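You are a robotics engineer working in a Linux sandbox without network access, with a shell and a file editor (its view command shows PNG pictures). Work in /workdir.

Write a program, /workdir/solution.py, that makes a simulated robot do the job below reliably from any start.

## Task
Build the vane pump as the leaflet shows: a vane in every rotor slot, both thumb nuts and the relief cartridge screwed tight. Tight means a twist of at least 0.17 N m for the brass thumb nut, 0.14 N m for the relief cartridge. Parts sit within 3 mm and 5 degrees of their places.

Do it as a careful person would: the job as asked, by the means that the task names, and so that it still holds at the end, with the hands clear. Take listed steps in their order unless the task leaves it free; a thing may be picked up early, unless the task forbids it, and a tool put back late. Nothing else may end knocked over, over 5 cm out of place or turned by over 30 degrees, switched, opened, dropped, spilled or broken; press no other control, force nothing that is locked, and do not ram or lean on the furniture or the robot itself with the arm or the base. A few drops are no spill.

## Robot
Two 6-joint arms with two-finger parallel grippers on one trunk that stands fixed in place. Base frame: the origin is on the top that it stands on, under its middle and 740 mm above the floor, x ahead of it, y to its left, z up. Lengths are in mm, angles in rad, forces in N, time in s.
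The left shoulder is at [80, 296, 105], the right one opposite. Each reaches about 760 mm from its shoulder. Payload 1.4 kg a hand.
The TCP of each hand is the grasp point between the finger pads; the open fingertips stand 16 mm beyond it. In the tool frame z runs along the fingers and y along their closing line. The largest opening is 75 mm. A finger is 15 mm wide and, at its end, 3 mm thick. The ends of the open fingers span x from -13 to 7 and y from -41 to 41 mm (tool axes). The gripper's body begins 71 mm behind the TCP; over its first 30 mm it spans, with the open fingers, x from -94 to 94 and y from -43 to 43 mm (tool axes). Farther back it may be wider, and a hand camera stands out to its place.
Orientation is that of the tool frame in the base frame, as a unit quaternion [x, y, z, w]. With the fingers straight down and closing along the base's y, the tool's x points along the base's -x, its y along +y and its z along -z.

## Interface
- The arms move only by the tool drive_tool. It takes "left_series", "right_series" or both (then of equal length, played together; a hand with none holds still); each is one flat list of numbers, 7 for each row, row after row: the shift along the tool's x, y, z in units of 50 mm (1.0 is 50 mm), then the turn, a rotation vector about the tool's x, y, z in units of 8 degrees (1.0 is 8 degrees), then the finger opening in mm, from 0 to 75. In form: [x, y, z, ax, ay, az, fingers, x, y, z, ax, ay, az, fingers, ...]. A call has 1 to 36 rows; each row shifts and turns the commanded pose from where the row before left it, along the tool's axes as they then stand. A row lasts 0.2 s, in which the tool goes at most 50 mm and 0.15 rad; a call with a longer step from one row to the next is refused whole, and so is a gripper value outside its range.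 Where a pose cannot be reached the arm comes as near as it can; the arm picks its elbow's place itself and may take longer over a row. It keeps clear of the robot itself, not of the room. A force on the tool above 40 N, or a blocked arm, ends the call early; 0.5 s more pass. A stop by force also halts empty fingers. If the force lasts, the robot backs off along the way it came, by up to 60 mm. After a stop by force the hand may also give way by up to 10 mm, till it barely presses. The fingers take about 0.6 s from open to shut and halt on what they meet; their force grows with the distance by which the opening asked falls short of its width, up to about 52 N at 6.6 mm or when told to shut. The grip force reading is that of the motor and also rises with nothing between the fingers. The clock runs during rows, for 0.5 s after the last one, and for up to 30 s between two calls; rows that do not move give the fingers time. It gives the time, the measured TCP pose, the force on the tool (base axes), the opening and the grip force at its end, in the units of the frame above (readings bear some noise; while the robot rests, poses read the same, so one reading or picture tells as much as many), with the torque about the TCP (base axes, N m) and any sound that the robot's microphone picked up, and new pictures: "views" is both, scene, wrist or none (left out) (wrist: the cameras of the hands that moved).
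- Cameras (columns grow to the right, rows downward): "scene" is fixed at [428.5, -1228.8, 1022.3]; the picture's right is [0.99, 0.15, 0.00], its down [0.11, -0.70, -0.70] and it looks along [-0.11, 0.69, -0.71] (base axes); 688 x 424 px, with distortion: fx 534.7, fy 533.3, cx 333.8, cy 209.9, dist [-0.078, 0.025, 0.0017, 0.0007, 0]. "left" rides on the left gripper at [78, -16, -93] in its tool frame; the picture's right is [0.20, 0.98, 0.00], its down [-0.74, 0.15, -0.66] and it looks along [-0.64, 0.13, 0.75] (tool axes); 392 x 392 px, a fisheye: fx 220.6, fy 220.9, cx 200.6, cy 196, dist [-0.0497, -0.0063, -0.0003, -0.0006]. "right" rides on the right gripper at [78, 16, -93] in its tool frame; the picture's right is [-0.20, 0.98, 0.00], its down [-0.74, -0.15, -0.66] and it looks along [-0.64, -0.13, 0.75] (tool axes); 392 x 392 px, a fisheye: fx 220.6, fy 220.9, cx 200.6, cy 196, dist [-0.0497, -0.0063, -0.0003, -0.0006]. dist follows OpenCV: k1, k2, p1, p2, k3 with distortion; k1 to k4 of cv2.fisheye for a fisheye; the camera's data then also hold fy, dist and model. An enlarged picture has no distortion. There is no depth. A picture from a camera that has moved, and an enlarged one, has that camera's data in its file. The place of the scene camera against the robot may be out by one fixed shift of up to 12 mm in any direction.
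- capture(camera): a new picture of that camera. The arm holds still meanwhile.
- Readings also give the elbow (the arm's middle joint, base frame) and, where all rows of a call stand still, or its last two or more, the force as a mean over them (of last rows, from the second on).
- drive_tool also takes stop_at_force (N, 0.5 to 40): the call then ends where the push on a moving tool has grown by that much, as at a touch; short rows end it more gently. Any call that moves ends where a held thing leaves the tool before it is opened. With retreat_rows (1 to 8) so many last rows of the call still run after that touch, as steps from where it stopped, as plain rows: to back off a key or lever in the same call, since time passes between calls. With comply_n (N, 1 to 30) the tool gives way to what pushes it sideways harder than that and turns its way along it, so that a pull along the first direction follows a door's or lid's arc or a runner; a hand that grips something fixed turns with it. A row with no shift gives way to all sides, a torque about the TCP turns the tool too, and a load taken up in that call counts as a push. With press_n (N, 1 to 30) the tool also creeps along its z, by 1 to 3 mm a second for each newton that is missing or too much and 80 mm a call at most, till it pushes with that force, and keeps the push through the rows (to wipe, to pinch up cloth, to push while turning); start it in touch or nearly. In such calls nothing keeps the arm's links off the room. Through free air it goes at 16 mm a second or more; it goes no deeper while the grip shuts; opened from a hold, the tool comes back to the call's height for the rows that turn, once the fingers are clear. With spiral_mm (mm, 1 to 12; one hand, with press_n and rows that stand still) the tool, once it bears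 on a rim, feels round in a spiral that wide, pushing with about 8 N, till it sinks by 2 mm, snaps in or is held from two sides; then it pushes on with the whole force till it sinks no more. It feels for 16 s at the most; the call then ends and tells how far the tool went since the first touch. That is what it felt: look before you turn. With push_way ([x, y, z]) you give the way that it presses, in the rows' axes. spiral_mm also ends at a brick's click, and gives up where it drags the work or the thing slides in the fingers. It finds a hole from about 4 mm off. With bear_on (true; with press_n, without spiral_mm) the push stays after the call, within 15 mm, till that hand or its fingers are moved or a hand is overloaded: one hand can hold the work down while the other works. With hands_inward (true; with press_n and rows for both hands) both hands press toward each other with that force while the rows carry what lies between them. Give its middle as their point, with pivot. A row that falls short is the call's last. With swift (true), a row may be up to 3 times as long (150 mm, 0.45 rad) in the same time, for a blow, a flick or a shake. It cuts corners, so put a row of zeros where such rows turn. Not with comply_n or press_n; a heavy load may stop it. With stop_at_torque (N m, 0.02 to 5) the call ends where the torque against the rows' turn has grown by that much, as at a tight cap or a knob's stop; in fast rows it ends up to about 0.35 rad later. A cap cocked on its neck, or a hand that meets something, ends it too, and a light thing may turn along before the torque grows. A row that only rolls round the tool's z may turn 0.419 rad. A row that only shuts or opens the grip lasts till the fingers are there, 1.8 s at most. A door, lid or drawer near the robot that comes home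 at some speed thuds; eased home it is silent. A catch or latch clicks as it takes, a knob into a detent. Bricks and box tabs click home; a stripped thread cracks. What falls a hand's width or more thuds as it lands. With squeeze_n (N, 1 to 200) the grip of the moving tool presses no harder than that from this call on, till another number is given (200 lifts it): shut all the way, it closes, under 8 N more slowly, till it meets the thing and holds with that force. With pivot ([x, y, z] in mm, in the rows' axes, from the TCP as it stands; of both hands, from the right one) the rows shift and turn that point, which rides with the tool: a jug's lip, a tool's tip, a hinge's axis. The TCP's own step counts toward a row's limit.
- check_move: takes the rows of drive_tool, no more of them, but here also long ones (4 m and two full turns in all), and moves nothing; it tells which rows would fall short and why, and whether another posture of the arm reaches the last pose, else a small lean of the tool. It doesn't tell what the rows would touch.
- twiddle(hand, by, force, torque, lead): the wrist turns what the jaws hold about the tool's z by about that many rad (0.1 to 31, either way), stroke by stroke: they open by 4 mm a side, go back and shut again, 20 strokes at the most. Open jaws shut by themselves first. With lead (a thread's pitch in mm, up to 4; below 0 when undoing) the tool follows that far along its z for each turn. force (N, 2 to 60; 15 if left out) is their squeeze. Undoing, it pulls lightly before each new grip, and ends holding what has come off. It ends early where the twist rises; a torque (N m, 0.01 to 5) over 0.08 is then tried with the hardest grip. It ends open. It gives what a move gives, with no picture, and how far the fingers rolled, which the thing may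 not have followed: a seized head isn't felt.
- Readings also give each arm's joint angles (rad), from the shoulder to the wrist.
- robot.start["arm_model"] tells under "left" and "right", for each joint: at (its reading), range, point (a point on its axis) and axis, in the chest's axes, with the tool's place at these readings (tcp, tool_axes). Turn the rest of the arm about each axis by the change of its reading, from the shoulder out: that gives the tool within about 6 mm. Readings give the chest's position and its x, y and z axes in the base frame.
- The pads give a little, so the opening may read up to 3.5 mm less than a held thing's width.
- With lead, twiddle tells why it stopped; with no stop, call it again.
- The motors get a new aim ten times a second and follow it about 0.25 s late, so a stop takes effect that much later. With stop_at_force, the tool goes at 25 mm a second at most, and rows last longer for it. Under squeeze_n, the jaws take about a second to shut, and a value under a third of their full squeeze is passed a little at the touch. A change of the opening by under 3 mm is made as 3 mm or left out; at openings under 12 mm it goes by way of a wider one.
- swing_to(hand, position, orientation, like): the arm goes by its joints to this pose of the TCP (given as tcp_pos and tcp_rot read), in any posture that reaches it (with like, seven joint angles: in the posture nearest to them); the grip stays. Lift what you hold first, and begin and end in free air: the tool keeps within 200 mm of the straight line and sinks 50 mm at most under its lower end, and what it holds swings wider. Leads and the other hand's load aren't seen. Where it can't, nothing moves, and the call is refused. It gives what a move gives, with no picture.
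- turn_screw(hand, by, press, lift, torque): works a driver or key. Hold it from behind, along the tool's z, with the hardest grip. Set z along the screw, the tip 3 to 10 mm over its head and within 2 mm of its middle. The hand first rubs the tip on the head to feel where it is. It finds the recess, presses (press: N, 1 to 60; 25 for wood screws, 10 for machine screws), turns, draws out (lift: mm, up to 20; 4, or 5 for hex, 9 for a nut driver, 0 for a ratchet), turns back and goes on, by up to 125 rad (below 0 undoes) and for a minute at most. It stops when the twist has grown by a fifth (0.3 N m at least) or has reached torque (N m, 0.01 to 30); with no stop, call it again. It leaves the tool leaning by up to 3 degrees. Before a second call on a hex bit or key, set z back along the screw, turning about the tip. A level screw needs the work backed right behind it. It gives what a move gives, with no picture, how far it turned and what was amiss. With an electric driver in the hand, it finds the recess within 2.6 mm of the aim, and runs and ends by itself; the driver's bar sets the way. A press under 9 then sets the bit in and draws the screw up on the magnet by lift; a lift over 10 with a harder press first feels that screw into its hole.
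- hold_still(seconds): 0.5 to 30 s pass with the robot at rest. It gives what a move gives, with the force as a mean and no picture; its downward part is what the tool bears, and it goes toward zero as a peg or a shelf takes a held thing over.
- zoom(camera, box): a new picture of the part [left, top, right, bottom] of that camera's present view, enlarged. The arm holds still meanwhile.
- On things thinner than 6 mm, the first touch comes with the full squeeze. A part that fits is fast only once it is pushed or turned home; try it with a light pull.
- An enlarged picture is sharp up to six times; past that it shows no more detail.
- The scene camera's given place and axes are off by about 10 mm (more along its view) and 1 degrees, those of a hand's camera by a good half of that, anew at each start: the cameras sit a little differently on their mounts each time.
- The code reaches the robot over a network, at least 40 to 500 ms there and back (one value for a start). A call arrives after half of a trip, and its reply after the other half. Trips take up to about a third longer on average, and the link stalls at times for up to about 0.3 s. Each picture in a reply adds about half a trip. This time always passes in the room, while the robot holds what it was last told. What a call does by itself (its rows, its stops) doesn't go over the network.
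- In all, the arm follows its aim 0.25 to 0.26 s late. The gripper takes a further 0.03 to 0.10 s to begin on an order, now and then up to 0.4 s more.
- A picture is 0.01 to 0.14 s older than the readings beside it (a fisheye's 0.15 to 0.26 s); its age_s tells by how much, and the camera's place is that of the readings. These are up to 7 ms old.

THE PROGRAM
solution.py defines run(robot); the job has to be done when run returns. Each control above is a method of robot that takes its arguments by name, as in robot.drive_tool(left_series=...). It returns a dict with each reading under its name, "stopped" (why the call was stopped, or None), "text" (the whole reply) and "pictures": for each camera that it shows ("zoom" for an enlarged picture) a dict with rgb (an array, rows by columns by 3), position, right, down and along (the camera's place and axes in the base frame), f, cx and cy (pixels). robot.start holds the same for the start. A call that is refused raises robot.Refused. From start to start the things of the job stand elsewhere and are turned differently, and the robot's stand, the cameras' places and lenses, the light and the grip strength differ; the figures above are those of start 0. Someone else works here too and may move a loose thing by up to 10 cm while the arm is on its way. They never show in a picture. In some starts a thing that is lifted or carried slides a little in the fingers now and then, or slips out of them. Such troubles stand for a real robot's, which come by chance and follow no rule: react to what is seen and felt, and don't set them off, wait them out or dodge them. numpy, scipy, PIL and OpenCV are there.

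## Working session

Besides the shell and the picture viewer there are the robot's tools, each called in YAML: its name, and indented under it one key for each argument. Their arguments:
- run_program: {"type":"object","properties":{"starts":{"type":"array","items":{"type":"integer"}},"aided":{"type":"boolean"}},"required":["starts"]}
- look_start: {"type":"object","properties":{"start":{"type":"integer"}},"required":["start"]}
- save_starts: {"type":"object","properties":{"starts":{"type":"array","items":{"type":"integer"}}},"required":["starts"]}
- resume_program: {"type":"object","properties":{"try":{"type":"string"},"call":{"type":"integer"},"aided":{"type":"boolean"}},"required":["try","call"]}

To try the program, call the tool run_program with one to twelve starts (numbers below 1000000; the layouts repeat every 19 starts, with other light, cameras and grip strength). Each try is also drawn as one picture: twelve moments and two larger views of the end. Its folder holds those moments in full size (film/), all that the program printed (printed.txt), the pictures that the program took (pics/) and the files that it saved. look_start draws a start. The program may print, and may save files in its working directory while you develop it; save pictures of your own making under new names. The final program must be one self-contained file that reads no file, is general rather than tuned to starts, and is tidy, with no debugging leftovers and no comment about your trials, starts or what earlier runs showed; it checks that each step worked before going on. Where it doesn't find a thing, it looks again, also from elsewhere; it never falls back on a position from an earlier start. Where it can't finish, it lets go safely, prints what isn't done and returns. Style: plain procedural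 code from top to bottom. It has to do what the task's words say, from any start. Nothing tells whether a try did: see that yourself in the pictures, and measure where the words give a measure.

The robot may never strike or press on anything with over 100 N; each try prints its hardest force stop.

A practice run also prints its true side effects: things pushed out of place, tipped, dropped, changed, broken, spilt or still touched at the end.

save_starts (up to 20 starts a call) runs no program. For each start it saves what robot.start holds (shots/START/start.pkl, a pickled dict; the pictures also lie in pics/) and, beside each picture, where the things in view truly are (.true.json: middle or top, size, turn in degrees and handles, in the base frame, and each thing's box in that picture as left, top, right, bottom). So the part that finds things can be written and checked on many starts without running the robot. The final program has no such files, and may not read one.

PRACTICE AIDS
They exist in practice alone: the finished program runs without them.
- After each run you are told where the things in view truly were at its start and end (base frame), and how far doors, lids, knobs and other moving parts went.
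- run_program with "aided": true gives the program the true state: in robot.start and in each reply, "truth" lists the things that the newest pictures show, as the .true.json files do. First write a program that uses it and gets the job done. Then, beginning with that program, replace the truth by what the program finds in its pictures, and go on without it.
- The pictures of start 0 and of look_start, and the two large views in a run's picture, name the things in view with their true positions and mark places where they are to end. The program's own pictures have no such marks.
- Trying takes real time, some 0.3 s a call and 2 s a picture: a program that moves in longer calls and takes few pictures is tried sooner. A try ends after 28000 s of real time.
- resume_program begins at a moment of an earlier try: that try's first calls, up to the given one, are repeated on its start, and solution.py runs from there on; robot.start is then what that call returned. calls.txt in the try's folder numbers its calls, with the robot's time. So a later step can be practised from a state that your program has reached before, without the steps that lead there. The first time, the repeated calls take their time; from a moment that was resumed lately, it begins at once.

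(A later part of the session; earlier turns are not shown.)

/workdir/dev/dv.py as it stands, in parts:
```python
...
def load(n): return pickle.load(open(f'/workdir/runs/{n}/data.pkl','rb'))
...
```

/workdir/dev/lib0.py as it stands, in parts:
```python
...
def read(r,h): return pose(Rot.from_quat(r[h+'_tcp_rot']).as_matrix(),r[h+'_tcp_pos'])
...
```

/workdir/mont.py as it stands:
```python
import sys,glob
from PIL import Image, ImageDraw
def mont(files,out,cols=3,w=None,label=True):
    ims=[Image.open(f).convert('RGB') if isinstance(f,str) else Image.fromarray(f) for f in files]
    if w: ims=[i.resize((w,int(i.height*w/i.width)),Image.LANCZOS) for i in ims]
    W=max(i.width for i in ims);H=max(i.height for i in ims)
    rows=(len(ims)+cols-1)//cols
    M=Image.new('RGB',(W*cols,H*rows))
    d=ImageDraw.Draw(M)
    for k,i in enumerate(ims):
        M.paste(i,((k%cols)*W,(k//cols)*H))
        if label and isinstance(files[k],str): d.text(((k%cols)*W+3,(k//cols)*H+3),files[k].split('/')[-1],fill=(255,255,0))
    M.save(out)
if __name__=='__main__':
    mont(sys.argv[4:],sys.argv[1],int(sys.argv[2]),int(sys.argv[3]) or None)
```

View /workdir/v/show.png

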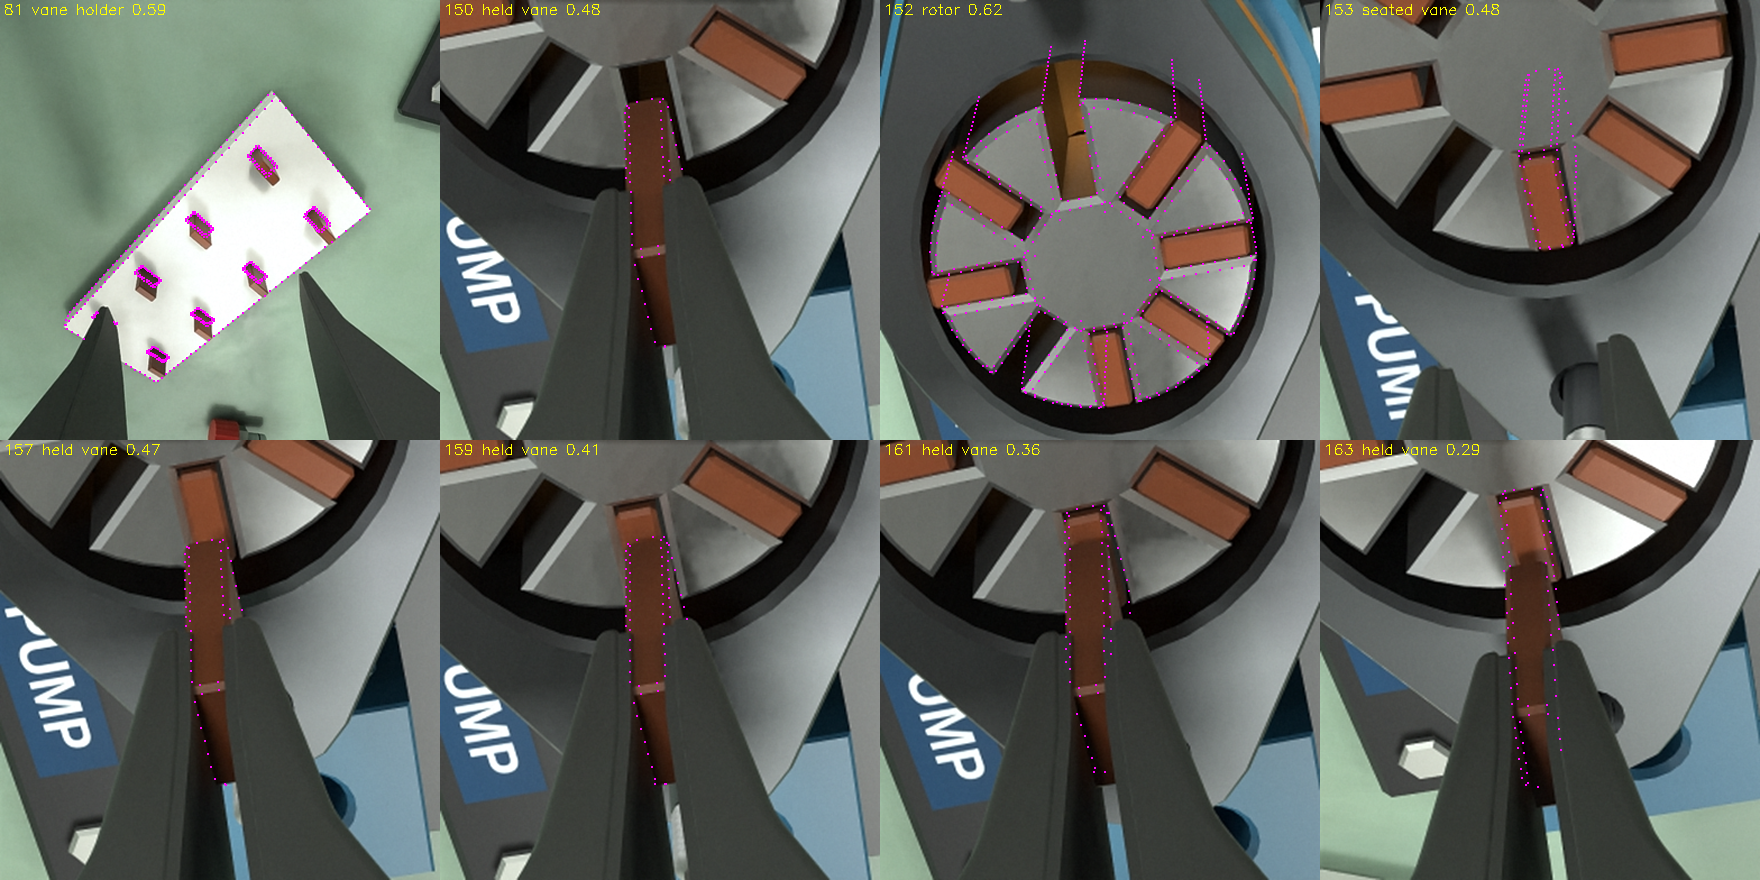

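```bash
cd /workdir; grep -H " held " runs/01[2-6]*/log.txt | python -c "
import sys,re
for l in sys.stdin:
    v=[float(x) for x in re.findall(r'-?\d+\.\d*',l[l.index('['):])]
    if max(map(abs,v[:3]))>1.2 or max(map(abs,v[3:]))>1.5: print(l.strip()[5:150])"
python - <<'E'
exec(open('/workdir/dev/dv.py').read())
d=load('023_start4')['rec']
for r in d:
    if 194<r['clock']<211: print(r['clock'],len(r['aims']),'cmd-read before',(r['aims'][-1]-r['r0'])*1000,'moved',(r['r1']-r['r0'])*1000,r['F'])
E
```

```text
013_start10/log.txt: 102.8 #13 held port plate r f578 score 0.56 len 3225 [ 0.7  -0.02 -2.41 -0.02 -0.2   0.13]
013_start17/log.txt: 167.4 #27 held cam ring r f342 score 0.08 len 2630 [  4.73  -1.31 -12.61   5.61 -10.62   3.38]
013_start17/log.txt: 179.2 #28 held cam ring r f342 score 0.05 len 3119 [-8.   -8.99 18.28 -7.41 14.66  3.75]
013_start17/log.txt: 207.0 #31 held cam ring r f342 score 0.03 len 3271 [-2.24 -4.87 11.2  -4.1   8.17  2.73]
013_start17/log.txt: 260.4 #35 held cam ring r f342 score 0.04 len 3243 [-3.85 -5.16 13.73 -5.47 11.07  2.92]
013_start17/log.txt: 313.8 #39 held cam ring r f342 score 0.04 len 3181 [-5.26 -6.05 12.03 -5.31 10.17  2.36]
013_start17/log.txt: 367.0 #43 held cam ring r f342 score 0.03 len 3305 [ 0.18 -3.97 13.16 -4.56  9.3   3.29]
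013_start7/log.txt: 230.2 #35 held vane r f1462 score 0.40 len 800 [ 0.25 -0.08 -0.47 -0.04 -2.29  0.57]
015_start12/log.txt: 100.5 #12 held relief cartridge r f1202 score 0.58 len 2707 [-0.2  -0.08  0.94 -2.64  0.08 -0.17]
015_start12/log.txt: 131.7 #16 held relief cartridge r f1423 score 0.58 len 2157 [-0.06 -0.02  0.48 -1.59  0.   -0.18]
015_start2/log.txt: 106.9 #13 held port plate r f587 score 0.45 len 3642 [ 0.28 -0.1  -2.57  0.   -0.2  -0.05]
015_start2/log.txt: 380.6 #61 held thumb nut r f1462 score 0.48 len 2640 [-0.   -0.01 -0.   -0.02  0.03 -4.94]
015_start4/log.txt: 154.7 #21 held rotor r f1019 score 0.56 len 5182 [ 0.07  0.1  -4.33  0.06 -0.02 -0.15]
015_start4/log.txt: 452.5 #69 held thumb nut r f1462 score 0.58 len 2346 [ 0.16  0.12  0.08  0.    0.02 -4.89]
194.9 4 cmd-read before [ 1.76 43.85 -5.1   5.89 -1.06  0.41] moved [ 0.15 18.45 -1.79  3.35 -0.   -0.15] [-4.6, -3.0, 0.4]
196.3 4 cmd-read before [-14.66 -26.44 -54.42  56.32  18.94  14.49] moved [ -6.61  -4.16 -44.43  50.59   7.     0.61] [-1.2, 0.0, -4.2]
204.1 13 cmd-read before [ 102.61  406.47 -353.44  -53.49   11.99 -110.93] moved [ 102.38  391.98 -341.38  -65.6     3.01 -105.38] [0.0, -0.1, 0.6]
205.5 4 cmd-read before [-17.07  26.26  46.63 -58.5    8.97  23.65] moved [ -5.99  11.41  48.53 -63.93  -0.03   7.99] [-0.3, -0.2, 0.4]
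206.9 4 cmd-read before [ 1.76 23.35 -6.48  7.3  -0.03  0.32] moved [ 3.36  5.72 -2.17  2.46 -2.   -2.36] [-1.3, -1.1, -0.3]
207.8 1 cmd-read before [ 1.76  0.05 -1.72  0.65 -0.88  0.3 ] moved [ 1.61 -1.91  1.35 -1.44  0.01  0.39] [1.3, -0.4, -1.0]
208.8 1 cmd-read before [ 0.14  1.96 -3.06  2.09 -0.88 -0.09] moved [-0.22  0.11 -0.18  0.07  0.01  0.22] [2.3, 0.7, 1.2]
210.4 5 cmd-read before [  -8.94  -30.89 -108.11  120.51   10.18   14.44] moved [  -5.84   -2.57 -101.32  121.89    6.01    5.84] [0.3, 0.6, -2.9]Traceback (most recent call last):
  File "<string>", line 4, in <module>
    v=[float(x) for x in re.findall(r'-?\d+\.\d*',l[l.index('['):])]
                                                    ~~~~~~~^^^^^
ValueError: substring not found
```

```bash
cd /workdir; ls; wc -l src/*.py dev/*.py; cat solution.py; cat dev/run.py
```

```text
dev
mont.py
pics
runs
shots
solution.py
src
start0
v
   221 src/a_geo.py
   178 src/b_shapes.py
   181 src/c_vision.py
   152 src/d_arm.py
   242 src/e_plan.py
   276 src/f_look.py
   183 src/g_find.py
   247 src/h_hand.py
   186 src/i_job.py
   147 src/j_screw.py
    76 src/k_run.py
   120 dev/dv.py
   110 dev/lib0.py
    22 dev/ortho.py
    93 dev/run.py
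    16 dev/show.py
    30 dev/t1.py
    23 dev/t10.py
    30 dev/t11.py
    15 dev/t12.py
    18 dev/t13.py
    31 dev/t14.py
    22 dev/t15.py
    13 dev/t16.py
    14 dev/t17.py
    14 dev/t18.py
    16 dev/t19.py
    35 dev/t2.py
    16 dev/t20.py
    57 dev/t21.py
    16 dev/t22.py
    12 dev/t23.py
    13 dev/t24.py
    16 dev/t25.py
    10 dev/t26.py
    28 dev/t3.py
    26 dev/t4.py
    16 dev/t5.py
    40 dev/t6.py
    26 dev/t7.py
    22 dev/t8.py
    15 dev/t9.py
     9 dev/truth.py
  3033 total
exec(open('/workdir/dev/run.py').read())
run=guarded(_run)
# shared by development programs
import sys,os,glob,pickle,time,json,traceback
for _f in sorted(glob.glob('/workdir/src/*.py')): exec(compile(open(_f).read(),_f,'exec'),globals())
import types;_m=types.ModuleType('recmod');_m.Record=Record;Record.__module__='recmod';sys.modules['recmod']=_m
np.set_printoptions(precision=2,suppress=True,linewidth=220)
START=int(os.getcwd().split('start')[-1].split('_')[0]) if 'start' in os.getcwd() else -1
_log=open('log.txt','w') if START>=0 else sys.stdout
def log(*a): print('%6.1f'%getattr(world,'reply',{}).get('clock',0),*a,file=_log,flush=True)
KEEP=[];REC=[];NV=[0]
def pack(view): return dict(rgb=cv2.imencode('.png',view.rgb)[1],T=view.T,f=view.f,centre=view.centre)
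def keep(tag,view,arm,**kw):
    NV[0]+=1
    with open('keep.pkl','ab') as f:
        pickle.dump(dict(tag=tag,n=NV[0],view=pack(view),h=arm.name,hand=hand_pose(arm),read=arm.read,play=arm.play,mount=arm.mount,width=arm.width,belief=world.belief,
          things=[(t.kind.name,t.T,t.doubt) for t in world.things],truth=world.reply.get('truth'),clock=world.reply['clock'],**kw),f)
def dump(**kw): pickle.dump(dict(rec=REC,**kw),open('data.pkl','wb'))
def truthT(t): return pose([t['centre'][0],t['centre'][1],t['foot_top_z'][0]],(0,0,t['yaw']*DEG))
def dt(A,B): return twist(inv(A)@B)*[1,1,1,57.3,57.3,57.3]
def note(tag,*a):
    if tag=='first':
        sights,pumps,leaflets=a
        log('pumps',[('%.2f'%p.score,int(p.length),p.T[:3,3].round(),round(yaw_of(p.T)/DEG)) for p in pumps])
        log('leafs',[('%.2f'%p.score,int(p.length),p.T[:3,3].round(),round(yaw_of(p.T)/DEG)) for p in leaflets])
        for (v,_),arm in zip(sights,world.arms+world.arms): keep('first',v,arm)
    elif len(a)==4 and hasattr(a[1],'rgb'):
        arm,view,found,T=a
        keep(tag,view,arm,T=found.T,T0=T,score=found.score)
        log('#%d'%NV[0],tag,arm.name[0],'f%d'%view.f,'score %.2f'%found.score,'len %d'%found.length,dt(T,found.T))
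    elif tag=='red': log('red %.2f'%(a[0]/max(a[1],1)),*a)
    else: log(tag,*a)
_send=send
def send(arm,aims,grip=None,**o):
    r0,a0=arm.read,arm.aim
    r=_send(arm,aims,grip,**o)
    REC.append(dict(h=arm.name,a0=a0,aims=np.array(aims),r0=r0,r1=arm.read,heading=arm.heading,clock=r['clock'],o=o,F=r[arm.name+'_contact_force'],held=arm.held is not None))
    if r['stopped']: log('STOPPED',r['stopped'])
    return r
def start_things(n):
    out={}
    for f in glob.glob(f'/workdir/shots/{n%19}/pics/*.true.json'):
        for t in json.load(open(f))['things']: out[(t['name'],tuple(t.get('centre',t.get('top',[]))))]=t
    return list(out.values())
def guarded(body):
    def run(robot):
        try: body(robot)
        except Exception: log(traceback.format_exc());print(traceback.format_exc()[-700:])
        log('cpu',time.process_time());dump()
    return run
class Counting:
    def __init__(s,robot,n=0): s.r=robot;s.n=n;s.start=robot.start;s.Refused=robot.Refused
    def __getattr__(s,k):
        f=getattr(s.r,k)
        def g(**kw):
            s.n+=1
            return f(**kw)
        return g
ALLK={k:v for k,v in globals().items() if isinstance(v,Record) and hasattr(v,'blocks')}
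class Pk(pickle.Pickler):
    def persistent_id(s,o):
        if isinstance(o,Counting): return 'robot'
        if isinstance(o,Record):
            for k,v in ALLK.items():
                if o is v: return k
def checkpoint(name,**kw):
    with open(f'ck_{name}.pkl','wb') as f: Pk(f).dump((vars(world),world.robot.n,kw))
    log('CHECKPOINT',name,'call',world.robot.n)
def restore(robot,path):
    class Un(pickle.Unpickler):
        def persistent_load(s,k): return robot if k=='robot' else ALLK[k]
    w,robot.n,kw=Un(open('/workdir/runs/'+path,'rb')).load()
    vars(world).update(w);log('restored',robot.start['clock'],world.reply['clock'])
    return Record(**kw)
def guarded(body):
    def run(robot):
        try: body(Counting(robot))
        except Exception: log(traceback.format_exc());print(traceback.format_exc()[-500:])
        log('cpu',time.process_time());dump()
    return run
def truth_of(name): return [(t['centre'],t['yaw'],t['tilt']) for t in world.reply.get('truth',{}).get('things',[]) if name in t['name']] if isinstance(world.reply.get('truth'),dict) else [(t['centre'],t['yaw'],t['tilt']) for t in world.reply.get('truth') or [] if name in t['name']]

_attempt=attempt;_run=run;NSTEP=[0]
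def attempt(step,*a):
    checkpoint('s%d'%NSTEP[0]);log('STEP',NSTEP[0],step.__name__,[getattr(x,'name',x) for x in a]);NSTEP[0]+=1
    return _attempt(step,*a)
_note=note
def note(tag,*a):
    _note(tag,*a)
    if tag=='TROUBLE': log('   ',' < '.join('%s:%d'%(f.name,f.lineno) for f in traceback.extract_tb(a[0].__traceback__)[::-1]))
def go_on(robot,path,last=99):
    restore(robot,path);k=NSTEP[0]=int(path.split('_s')[-1][:-4])
    for name,*st in STEPS[k:last+1]:
        if not attempt(*st): print('Not done',name);break
    attempt(withdraw)
```

```bash
cd /workdir; cat src/a_*.py src/b_*.py
```

```text
import os

os.environ.setdefault('OPENBLAS_NUM_THREADS', '1')

from itertools import islice, product
from math import cos, sin

import cv2
import numpy as np
from numpy.linalg import inv, norm
from scipy.optimize import linear_sum_assignment
from scipy.spatial import ConvexHull, cKDTree
from scipy.spatial.transform import Rotation

cv2.setNumThreads(1)
PI = np.pi
DEG = PI / 180
UP = np.array([0., 0., 1.])


class Record:
    """A few named values."""

    def __init__(self, **values):
        vars(self).update(values)


class Trouble(Exception):
    """A step did not work."""


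# ---------------------------------------------------------------- poses

def pose(p=(0, 0, 0), turn=(0, 0, 0)):
    """A 4 x 4 pose from a place and a rotation vector."""
    T = np.eye(4)
    T[:3, :3] = cv2.Rodrigues(np.array(turn, float))[0]
    T[:3, 3] = p
    return T


def shift(x=0., y=0., z=0.):
    return np.array([[1, 0, 0, x], [0, 1, 0, y], [0, 0, 1, z], [0, 0, 0, 1.]])


def rot_x(a):
    return np.array([[1, 0, 0, 0], [0, cos(a), -sin(a), 0], [0, sin(a), cos(a), 0], [0, 0, 0, 1.]])


def rot_y(a):
    return np.array([[cos(a), 0, sin(a), 0], [0, 1, 0, 0], [-sin(a), 0, cos(a), 0], [0, 0, 0, 1.]])


def rot_z(a):
    return np.array([[cos(a), -sin(a), 0, 0], [sin(a), cos(a), 0, 0], [0, 0, 1, 0], [0, 0, 0, 1.]])


def twist(T):
    """The six numbers (place, rotation vector) that pose() makes T from."""
    R = T[:3, :3]
    w = np.array([R[2, 1] - R[1, 2], R[0, 2] - R[2, 0], R[1, 0] - R[0, 1]]) / 2
    s, c = norm(w), (np.trace(R) - 1) / 2
    if c < 0 and s < 1e-3:
        return np.r_[T[:3, 3], cv2.Rodrigues(R)[0].ravel()]
    return np.r_[T[:3, 3], w * (np.arctan2(s, c) / s if s > 1e-12 else 1)]


def moved(T, points):
    return np.asarray(points, float) @ T[:3, :3].T + T[:3, 3]


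def yaw_of(T):
    return np.arctan2(T[1, 0] - T[0, 1], T[0, 0] + T[1, 1])


def tilt_of(T):
    return np.arccos(np.clip(T[2, 2], -1, 1))


def wrap(a, period=2 * PI):
    return (a + period / 2) % period - period / 2


def unit(v):
    return v / (norm(v, axis=-1, keepdims=True) + 1e-12)


def blend(A, B, s):
    """The pose at the share s of the straight way from A to B."""
    d = twist(inv(A) @ B) * s
    return A @ pose(d[:3], d[3:])


# ---------------------------------------------------------------- shapes
# A shape is a list of convex solids and a table of short pieces of its edges. A row of the table
# holds the piece's middle, the way to its end, the normals of the two faces that meet there, a flag
# for a crease (other edges show only where they are the outline), and how deep in a hole it lies.

def edge_rows(a, b, n1, n2, crease, step, sunk=0.):
    n = max(1, int(round(norm(b - a) / step)))
    points = a + (b - a) * ((np.arange(n) + 0.5) / n)[:, None]
    return np.c_[points, np.tile(np.r_[(b - a) / (2 * n), n1, n2, crease, sunk], (n, 1))]


def solid(*levels, step=2.):
    """The convex solid round some (outline, height) levels."""
    points = np.vstack([np.c_[outline, np.full(len(outline), z)] for outline, z in levels])
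    hull = ConvexHull(points)
    planes, rows = hull.equations, []
    for i, k in product(range(len(planes)), range(3)):
        j = hull.neighbors[i, k]
        flat = planes[i, :3] @ planes[j, :3]
        if j > i and flat < 0.9999:
            a, b = points[np.delete(hull.simplices[i], k)]
            rows.append(edge_rows(a, b, planes[i, :3], planes[j, :3], flat < 0.8, step))
    planes = planes[np.unique(planes.round(3) + 0., axis=0, return_index=True)[1]]
    return Record(solids=[(planes, points[hull.vertices])], edges=np.vstack(rows))


def mark(outline, z, normal=UP, step=2.):
    """A closed line on a face: a hole's rim or a print."""
    points = np.c_[outline, np.full(len(outline), z)]
    rows = [edge_rows(a, b, normal, normal, 1, step) for a, b in zip(points, np.roll(points, 1, 0))]
    return Record(solids=[], edges=np.vstack(rows))


def hole(rim, foot, z, depth, step=2.):
    """A hole in the level z whose bevel runs from the outline rim down to the outline foot."""
    points, rows = np.c_[foot, np.full(len(foot), z - depth)], []
    for a, b in zip(points, np.roll(points, -1, 0)):
        normal = unit(unit(np.cross(UP, b - a)) + 0.8 * UP)
        rows.append(edge_rows(a, b, normal, normal, 1, step, depth))
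    return joined(mark(rim, z, step=step), Record(solids=[], edges=np.vstack(rows)))


def unmarked(shape):
    """The shape as something that only hides what lies behind it."""
    return Record(solids=shape.solids, edges=shape.edges[:0])


def placed(T, shape):
    R, e = T[:3, :3], shape.edges
    edges = np.c_[moved(T, e[:, :3]), e[:, 3:6] @ R.T, e[:, 6:9] @ R.T, e[:, 9:12] @ R.T, e[:, 12:]]
    back = inv(T)
    return Record(solids=[(planes @ back, moved(T, corners)) for planes, corners in shape.solids], edges=edges)


def joined(*shapes):
    return Record(solids=[s for shape in shapes for s in shape.solids],
                  edges=np.vstack([np.zeros((0, 14))] + [shape.edges for shape in shapes]))


def corners_of(shape):
    return np.vstack([corners for _, corners in shape.solids])


def circle(r, n=24, x=0., y=0., phase=0.):
    a = phase + np.arange(n) * 2 * PI / n
    return np.c_[x + r * np.cos(a), y + r * np.sin(a)]


def rectangle(length, width, x=0., y=0.):
    return np.array([[1, 1], [-1, 1], [-1, -1], [1, -1]]) * [length / 2, width / 2] + [x, y]


def bevelled(outline, z0, z1, bevel, step=2.):
    """A prism with bevelled top and bottom edges; outline(inset) gives its outline."""
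    return solid((outline(bevel), z0), (outline(0), z0 + bevel), (outline(0), z1 - bevel), (outline(bevel), z1),
                 step=step)


def capped(outline, z0, z1, bevel, step=2.):
    """A prism with a bevelled top edge."""
    return solid((outline(0), z0), (outline(0), z1 - bevel), (outline(bevel), z1), step=step)


def prism(outline, z0, z1, step=2.):
    return solid((outline, z0), (outline, z1), step=step)


def knurled(tips, valleys, teeth, z0, z1, bevel, step=2.):
    """A toothed wheel with bevelled ends; its solid is the core inside the teeth."""
    star = circle(1, 2 * teeth)
    radii = np.tile([tips, valleys], teeth)[:, None]
    rings = np.array([np.c_[star * (radii - inset), np.full(len(star), z)]
                      for inset, z in ((bevel, z0), (0, z0 + bevel), (0, z1 - bevel), (bevel, z1))])
    ahead = np.roll(rings, -1, 1)
    sides = unit(np.cross(ahead[:-1] - rings[:-1], rings[1:] - rings[:-1]))
    faces = [np.tile(-UP, (len(star), 1)), *sides, np.tile(UP, (len(star), 1))]
    rows = [edge_rows(rings[k, i], ahead[k, i], faces[k][i], faces[k + 1][i], 1, step)
            for k, i in product(range(4), range(len(star)))]
    rows += [edge_rows(rings[1, i], rings[2, i], sides[1, i - 1], sides[1, i], 1, step) for i in range(0, len(star), 2)]
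    core = bevelled(lambda i: circle(valleys - 0.03 - i, teeth, phase=PI / teeth), z0, z1, bevel)
    return Record(solids=core.solids, edges=np.vstack(rows))


def band(radius, z):
    """A line round a shaft."""
    points = np.c_[circle(radius + 0.05), np.full(24, z)]
    rows = [edge_rows(a, b, *[unit((a + b) * [1, 1, 0])] * 2, 1, 9) for a, b in zip(points, np.roll(points, 1, 0))]
    return Record(solids=[], edges=np.vstack(rows))


def hidden(eye, points, solids, slack=0.3):
    """Which points are hidden from the eye by one of the solids."""
    span = norm(eye - points, axis=1)
    way = (eye - points) / span[:, None]
    out = np.zeros(len(points), bool)
    for planes, corners in solids:
        middle = corners.mean(0)
        radius = norm(corners - middle, axis=1).max()
        along = ((middle - points) * way).sum(1)
        near = np.flatnonzero(~out & (along > -radius)
                              & (((middle - points) ** 2).sum(1) - along ** 2 < radius ** 2))
        if len(near):
            rate = way[near] @ planes[:, :3].T
            t = -(points[near] @ planes[:, :3].T + planes[:, 3] + 0.02) / np.where(abs(rate) < 1e-9, 1e-9, rate)
            enter = np.where(rate < -1e-9, t, 0).max(1).clip(0)
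            leave = np.minimum(np.where(rate >= -1e-9, t, np.inf).min(1), span[near])
            out[near] = leave - enter > slack
    return out


# ---------------------------------------------------------------- the things of the job
# The pump's frame lies on the table under the shaft, with x toward the relief port. A loose part's
# frame is in the middle of its underside as it is fitted, with x along its long side.

STUD_X, PORT_X = 40., 92.1
BODY_TOP, PORT_FOOT, PORT_TOP, SHAFT_TOP, STUD_TOP = 44., 18.8, 33.5, 74.2, 95.6
PLATE_TOP = BODY_TOP + 8
RING_TOP = PLATE_TOP + 24
COVER_TOP = RING_TOP + 12
POCKETS = list(product((-60, -20, 20, 60), (-20, 20)))
IN_SLOT = [rot_z(k * PI / 4) @ shift(15.5) for k in range(8)]
IN_POCKET = [shift(x, y, 4) @ rot_z(PI / 2) for x, y in POCKETS]


def lozenge(grow):
    """The outline that body, plate, ring and cover share, grown by so much."""
    a = np.array([13.5, 41, 66]) * DEG
    r = np.array([10.6, 10.7, 10.9]) + grow
    quarter = np.r_[np.c_[STUD_X + r * np.cos(a), r * np.sin(a)], circle(30 + grow, 32, phase=PI / 32)[5:8]]
    return np.vstack([quarter * signs for signs in product((1, -1), repeat=2)])


def stud_holes(z):
    return joined(*[hole(circle(4.47, 16, x), circle(3.48, 16, x), z, 1) for x in (-STUD_X, STUD_X)])


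def pump_shape():
    base = 8.05
    bits = [bevelled(lambda i: rectangle(200.2 - 2 * i, 100.2 - 2 * i, 25), 0, 8, 1.7, 3),
            capped(lambda i: lozenge(4.2 - i), base, BODY_TOP, 1.5),
            capped(lambda i: circle(6.85 - i), BODY_TOP + 0.05, 51.5, 0.6),
            capped(lambda i: rectangle(9.05 - 2 * i, 9.05 - 2 * i), BODY_TOP, SHAFT_TOP, 1.24),
            capped(lambda i: rectangle(36.2 - 2 * i, 28 - 2 * i, 58), base, 29.8, 3),
            prism(rectangle(34, 36, PORT_X), base, PORT_TOP),
            hole(circle(7.68, 24, PORT_X), circle(6.55, 24, PORT_X), PORT_TOP, 1.15),
            mark(rectangle(70.1, 14.05, 62.15, -38.1), base)]
    for side in (-1, 1):
        bits.append(capped(lambda i: circle(3 - i, 16, side * STUD_X), BODY_TOP + 0.05, STUD_TOP, 1))
        bits += [prism(circle(4.5, 6, 25 + end * 88.3, side * 39.2), base, 10.1) for end in (-1, 1)]
        plug = joined(prism(circle(12.1, 6, phase=PI / 6), 28, 42.25), capped(lambda i: circle(8.95 - i), 42.3, 49.15, 0.9))
        bits.append(placed(pose((0, 0, 24.85), (-side * PI / 2, 0, 0)), plug))
    return joined(*bits)


def plate_shape():
    bits = [bevelled(lambda i: lozenge(-i), 0, 8, 0.45), stud_holes(8),
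            hole(circle(8.8, 16, phase=PI / 16), circle(7.8, 16, phase=PI / 16), 8, 1)]
    for k in range(4):
        a = (45 + 90 * k + np.linspace(-24, 24, 5)) * DEG
        arc = np.c_[np.cos(a), np.sin(a)]
        bits.append(mark(np.r_[15.47 * arc, 19.5 * arc[::-1]], 8))
    return joined(*bits)


def ring_shape():
    bore = circle(1, 36)
    return joined(capped(lambda i: lozenge(-i), 0, 24, 0.5), stud_holes(24),
                  hole(bore * [26.5, 23.1], bore * [25.5, 22.1], 24, 1))


def cover_shape():
    sleeves = [mark(circle(r / np.cos(PI / 12), 12, x, phase=PI / 12), 12.05)
               for r in (5, 6) for x in (-STUD_X, STUD_X)]
    return joined(prism(lozenge(0), 0, 12), *sleeves)


def rotor_shape():
    def land(inset):
        half, r = 2.29 + inset, 21 - inset
        a = np.linspace(-1, 1, 4) * (PI / 8 - np.arcsin(half / r))
        return np.r_[[[half / sin(PI / 8), 0]], r * np.c_[np.cos(a), np.sin(a)]]

    hub = capped(lambda i: circle((9 - i) / cos(PI / 8), 8, phase=PI / 8), 0, 24, 0.82, 1.5)
    shape = joined(hub, *[placed(rot_z((k + 0.5) * PI / 4), capped(land, 0, 24, 0.82, 1.5)) for k in range(8)])
    shape.edges = shape.edges[shape.edges[:, 2] > 0.5]
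    return shape


def vane_shape():
    return bevelled(lambda i: np.r_[rectangle(11 - 2 * i, 3), rectangle(10, 4 - 2 * i)], 0, 24, 0.5, 1.5)


def holder_shape():
    pockets = [hole(rectangle(6.4, 13.6, x, y), rectangle(4.8, 12, x, y), 12, 0.8, 1.5) for x, y in POCKETS]
    return joined(prism(rectangle(160, 70), 0, 12, 4), *pockets)


def block_shape():
    return joined(prism(rectangle(50, 50), 0, 18, 3), mark(circle(7.5), 18))


def nut_shape():
    return joined(knurled(12.5, 11.84, 24, 2.94, 13, 0.34), unmarked(prism(circle(6), 0, 2.9)),
                  hole(circle(3.79, 16), circle(3.35, 16), 13.05, 0.44))


def cartridge_shape():
    return joined(bevelled(lambda i: circle(6 - i), 0, 19, 1.23), band(5.95, 5.52), band(5.95, 6.53),
                  unmarked(prism(circle(10), 16, 24)), knurled(13, 12.27, 20, 23.94, 41.94, 0.5))


def leaflet_shape():
    """The frame is in the middle of the sheet's lower edge, with x to the reader's right."""
    prints = [mark(rectangle(137, 68, 100.5, 46), 0.05, step=10), mark(rectangle(400, 88, 0, 227), 0.05, step=14)]
    sheet = joined(prism(rectangle(420, 302, 0, 151), -2, 0, 10), *prints)
    return joined(placed(rot_x(60.8 * DEG), sheet), prism(rectangle(420, 200, 0, 101), 0, 2, 10))


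# Cuts through a finger: z, x of the front, y of the pad, y of the outer face, x of the back.
FINGER = np.array([(16, 5.3, 0, 2.2, -5.7), (14.44, 5.1, 0, 3.12, -7.5), (1.85, 5.05, 0.05, 5.37, -18.8),
                   (-11.47, 5.3, 0.84, 7.6, -30.9), (-40, 5.5, 2.25, 19.36, -53.8), (-64, 5.5, 3, 25, -75)])


def fingers_shape(opening):
    """Both fingers in the tool frame; only their outlines count as edges."""
    bits = []
    for side, k in product((-1, 1), range(len(FINGER) - 1)):
        bit = solid(*[((np.array([[front, pad], [front, outer], [back, pad + 1], [back, pad]]) + [0, opening / 2])
                       * [1, side], z) for z, front, pad, outer, back in FINGER[k:k + 2]], step=1.5)
        e = bit.edges
        e[:, 12] = 0
        bit.edges = e[((abs(e[:, 5]) > 1e-3) | (e[:, 2] > 15)) & (e[:, 2] > -40)]
        bits.append(bit)
    return joined(*bits)


def kind_of(name, shape, period=2 * PI, **more):
    """A kind of thing. It looks the same after a turn by period; blocks are the corners of its bulk."""
    usual = dict(name=name, shape=shape, period=period, blocks=[corners_of(shape)], rest=0., spins=[np.eye(4)],
                 radius=norm(corners_of(shape)[:, :2], axis=1).max(), upright=None, turned=np.eye(4), makeshift=(),
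                 tolerance=(0.6, 1.8, 0.02, 0.014), drop=0., tight=0.)
    return Record(**{**usual, **more})


def lying(kind, turned, **more):
    """The same kind of thing on its side; turned takes it there."""
    shape = placed(turned, kind.shape)
    same = {name: vars(kind)[name] for name in ('weight', 'tolerance', 'entry', 'drop')}
    return kind_of(kind.name, shape, upright=kind, turned=turned, rest=-corners_of(shape)[:, 2].min(), **same, **more)


PUMP = kind_of('pump body', pump_shape())
PUMP.blocks = [corners for _, corners in PUMP.shape.solids if corners[:, 2].max() > 11 or np.ptp(corners[:, 0]) > 50]
LEAFLET = kind_of('leaflet', leaflet_shape())
HOLDER = kind_of('vane holder', holder_shape(), PI)
HOLDER.blocks = [corners_of(joined(HOLDER.shape, prism(rectangle(124, 51), 12, 28)))]
BLOCK = kind_of('cartridge holder', block_shape(), PI / 2)

# A part weighs weight (N). It is gripped with the fingertips at the height tip of its frame, closing
# along its y turned by one of turns, where it is width wide; makeshift are further grips (place along
# x, turn, width) that only serve to bring it nearer. spins are turns that shift its teeth. It begins to
# go on at the height entry over its seat, lined up within tolerance (sideways, in height, in tilt and
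# in turn), and is let go at the height drop. If it has a thread, it is tight at the twist tight (N m).
FLANKS = np.array([0, 11.25, -11.25, 22.5, -22.5, 180, 191.25, 168.75, 202.5, 157.5]) * DEG
OFF_MIDDLE = [(x, turn, 60) for x in (-14, 14) for turn in np.array([0, 28, -28, 180, 208, 152]) * DEG]
LOBES = [(x, turn, 80 - 1.2 * abs(x)) for x in (-40, -28, 28, 40) for turn in FLANKS]
ASKEW = ([(0, turn * DEG, 31) for turn in (22, -22, 202, 158)]
         + [(-12, turn * DEG, 44) for turn in (75, 90, 105, -75, -90, -105)])
PLATE = kind_of('port plate', plate_shape(), PI, weight=2.4, tip=2., turns=FLANKS, width=60, makeshift=OFF_MIDDLE,
                entry=STUD_TOP - BODY_TOP)
ROTOR = kind_of('rotor', rotor_shape(), PI / 4, weight=1.8, tip=8., turns=(np.arange(8) + 0.5) * PI / 4, width=42,
                entry=SHAFT_TOP - PLATE_TOP)
RING = kind_of('cam ring', ring_shape(), PI, weight=3.7, tip=7., turns=FLANKS, width=60, makeshift=OFF_MIDDLE,
               entry=STUD_TOP - PLATE_TOP)
VANE = kind_of('vane', vane_shape(), PI, weight=0., tip=15., turns=(0, PI), width=4, entry=24., drop=14.,
               tolerance=(0.55, 1.8, 0.02, 0.03))
COVER = kind_of('cover', cover_shape(), PI, weight=0.6, tip=3., turns=FLANKS, width=60, makeshift=OFF_MIDDLE + LOBES,
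                entry=STUD_TOP - RING_TOP)
NUT = kind_of('thumb nut', nut_shape(), PI / 12, weight=0.4, tip=3.5, turns=np.arange(12) * PI / 6, width=25,
              spins=[rot_z(a * DEG) for a in (0, 5, -5)], entry=STUD_TOP - COVER_TOP, drop=7., tight=0.17,
              tolerance=(0.6, 1.8, 0.02, 0.1))
CARTRIDGE = kind_of('relief cartridge', cartridge_shape(), PI / 10, weight=0.8, tip=28., turns=np.arange(10) * PI / 5,
                    width=26, spins=[rot_z(a * DEG) for a in (0, 6, -6)], entry=PORT_TOP - PORT_FOOT, drop=6.,
                    tight=0.14, tolerance=(0.7, 1.8, 0.02, 0.1))
LYING_CARTRIDGE = lying(CARTRIDGE, rot_y(PI / 2) @ shift(0, 0, -33), tip=-7., turns=(0, PI), width=26,
                        spins=[rot_x(a * DEG) for a in (0, 6, -6)], makeshift=ASKEW)
```

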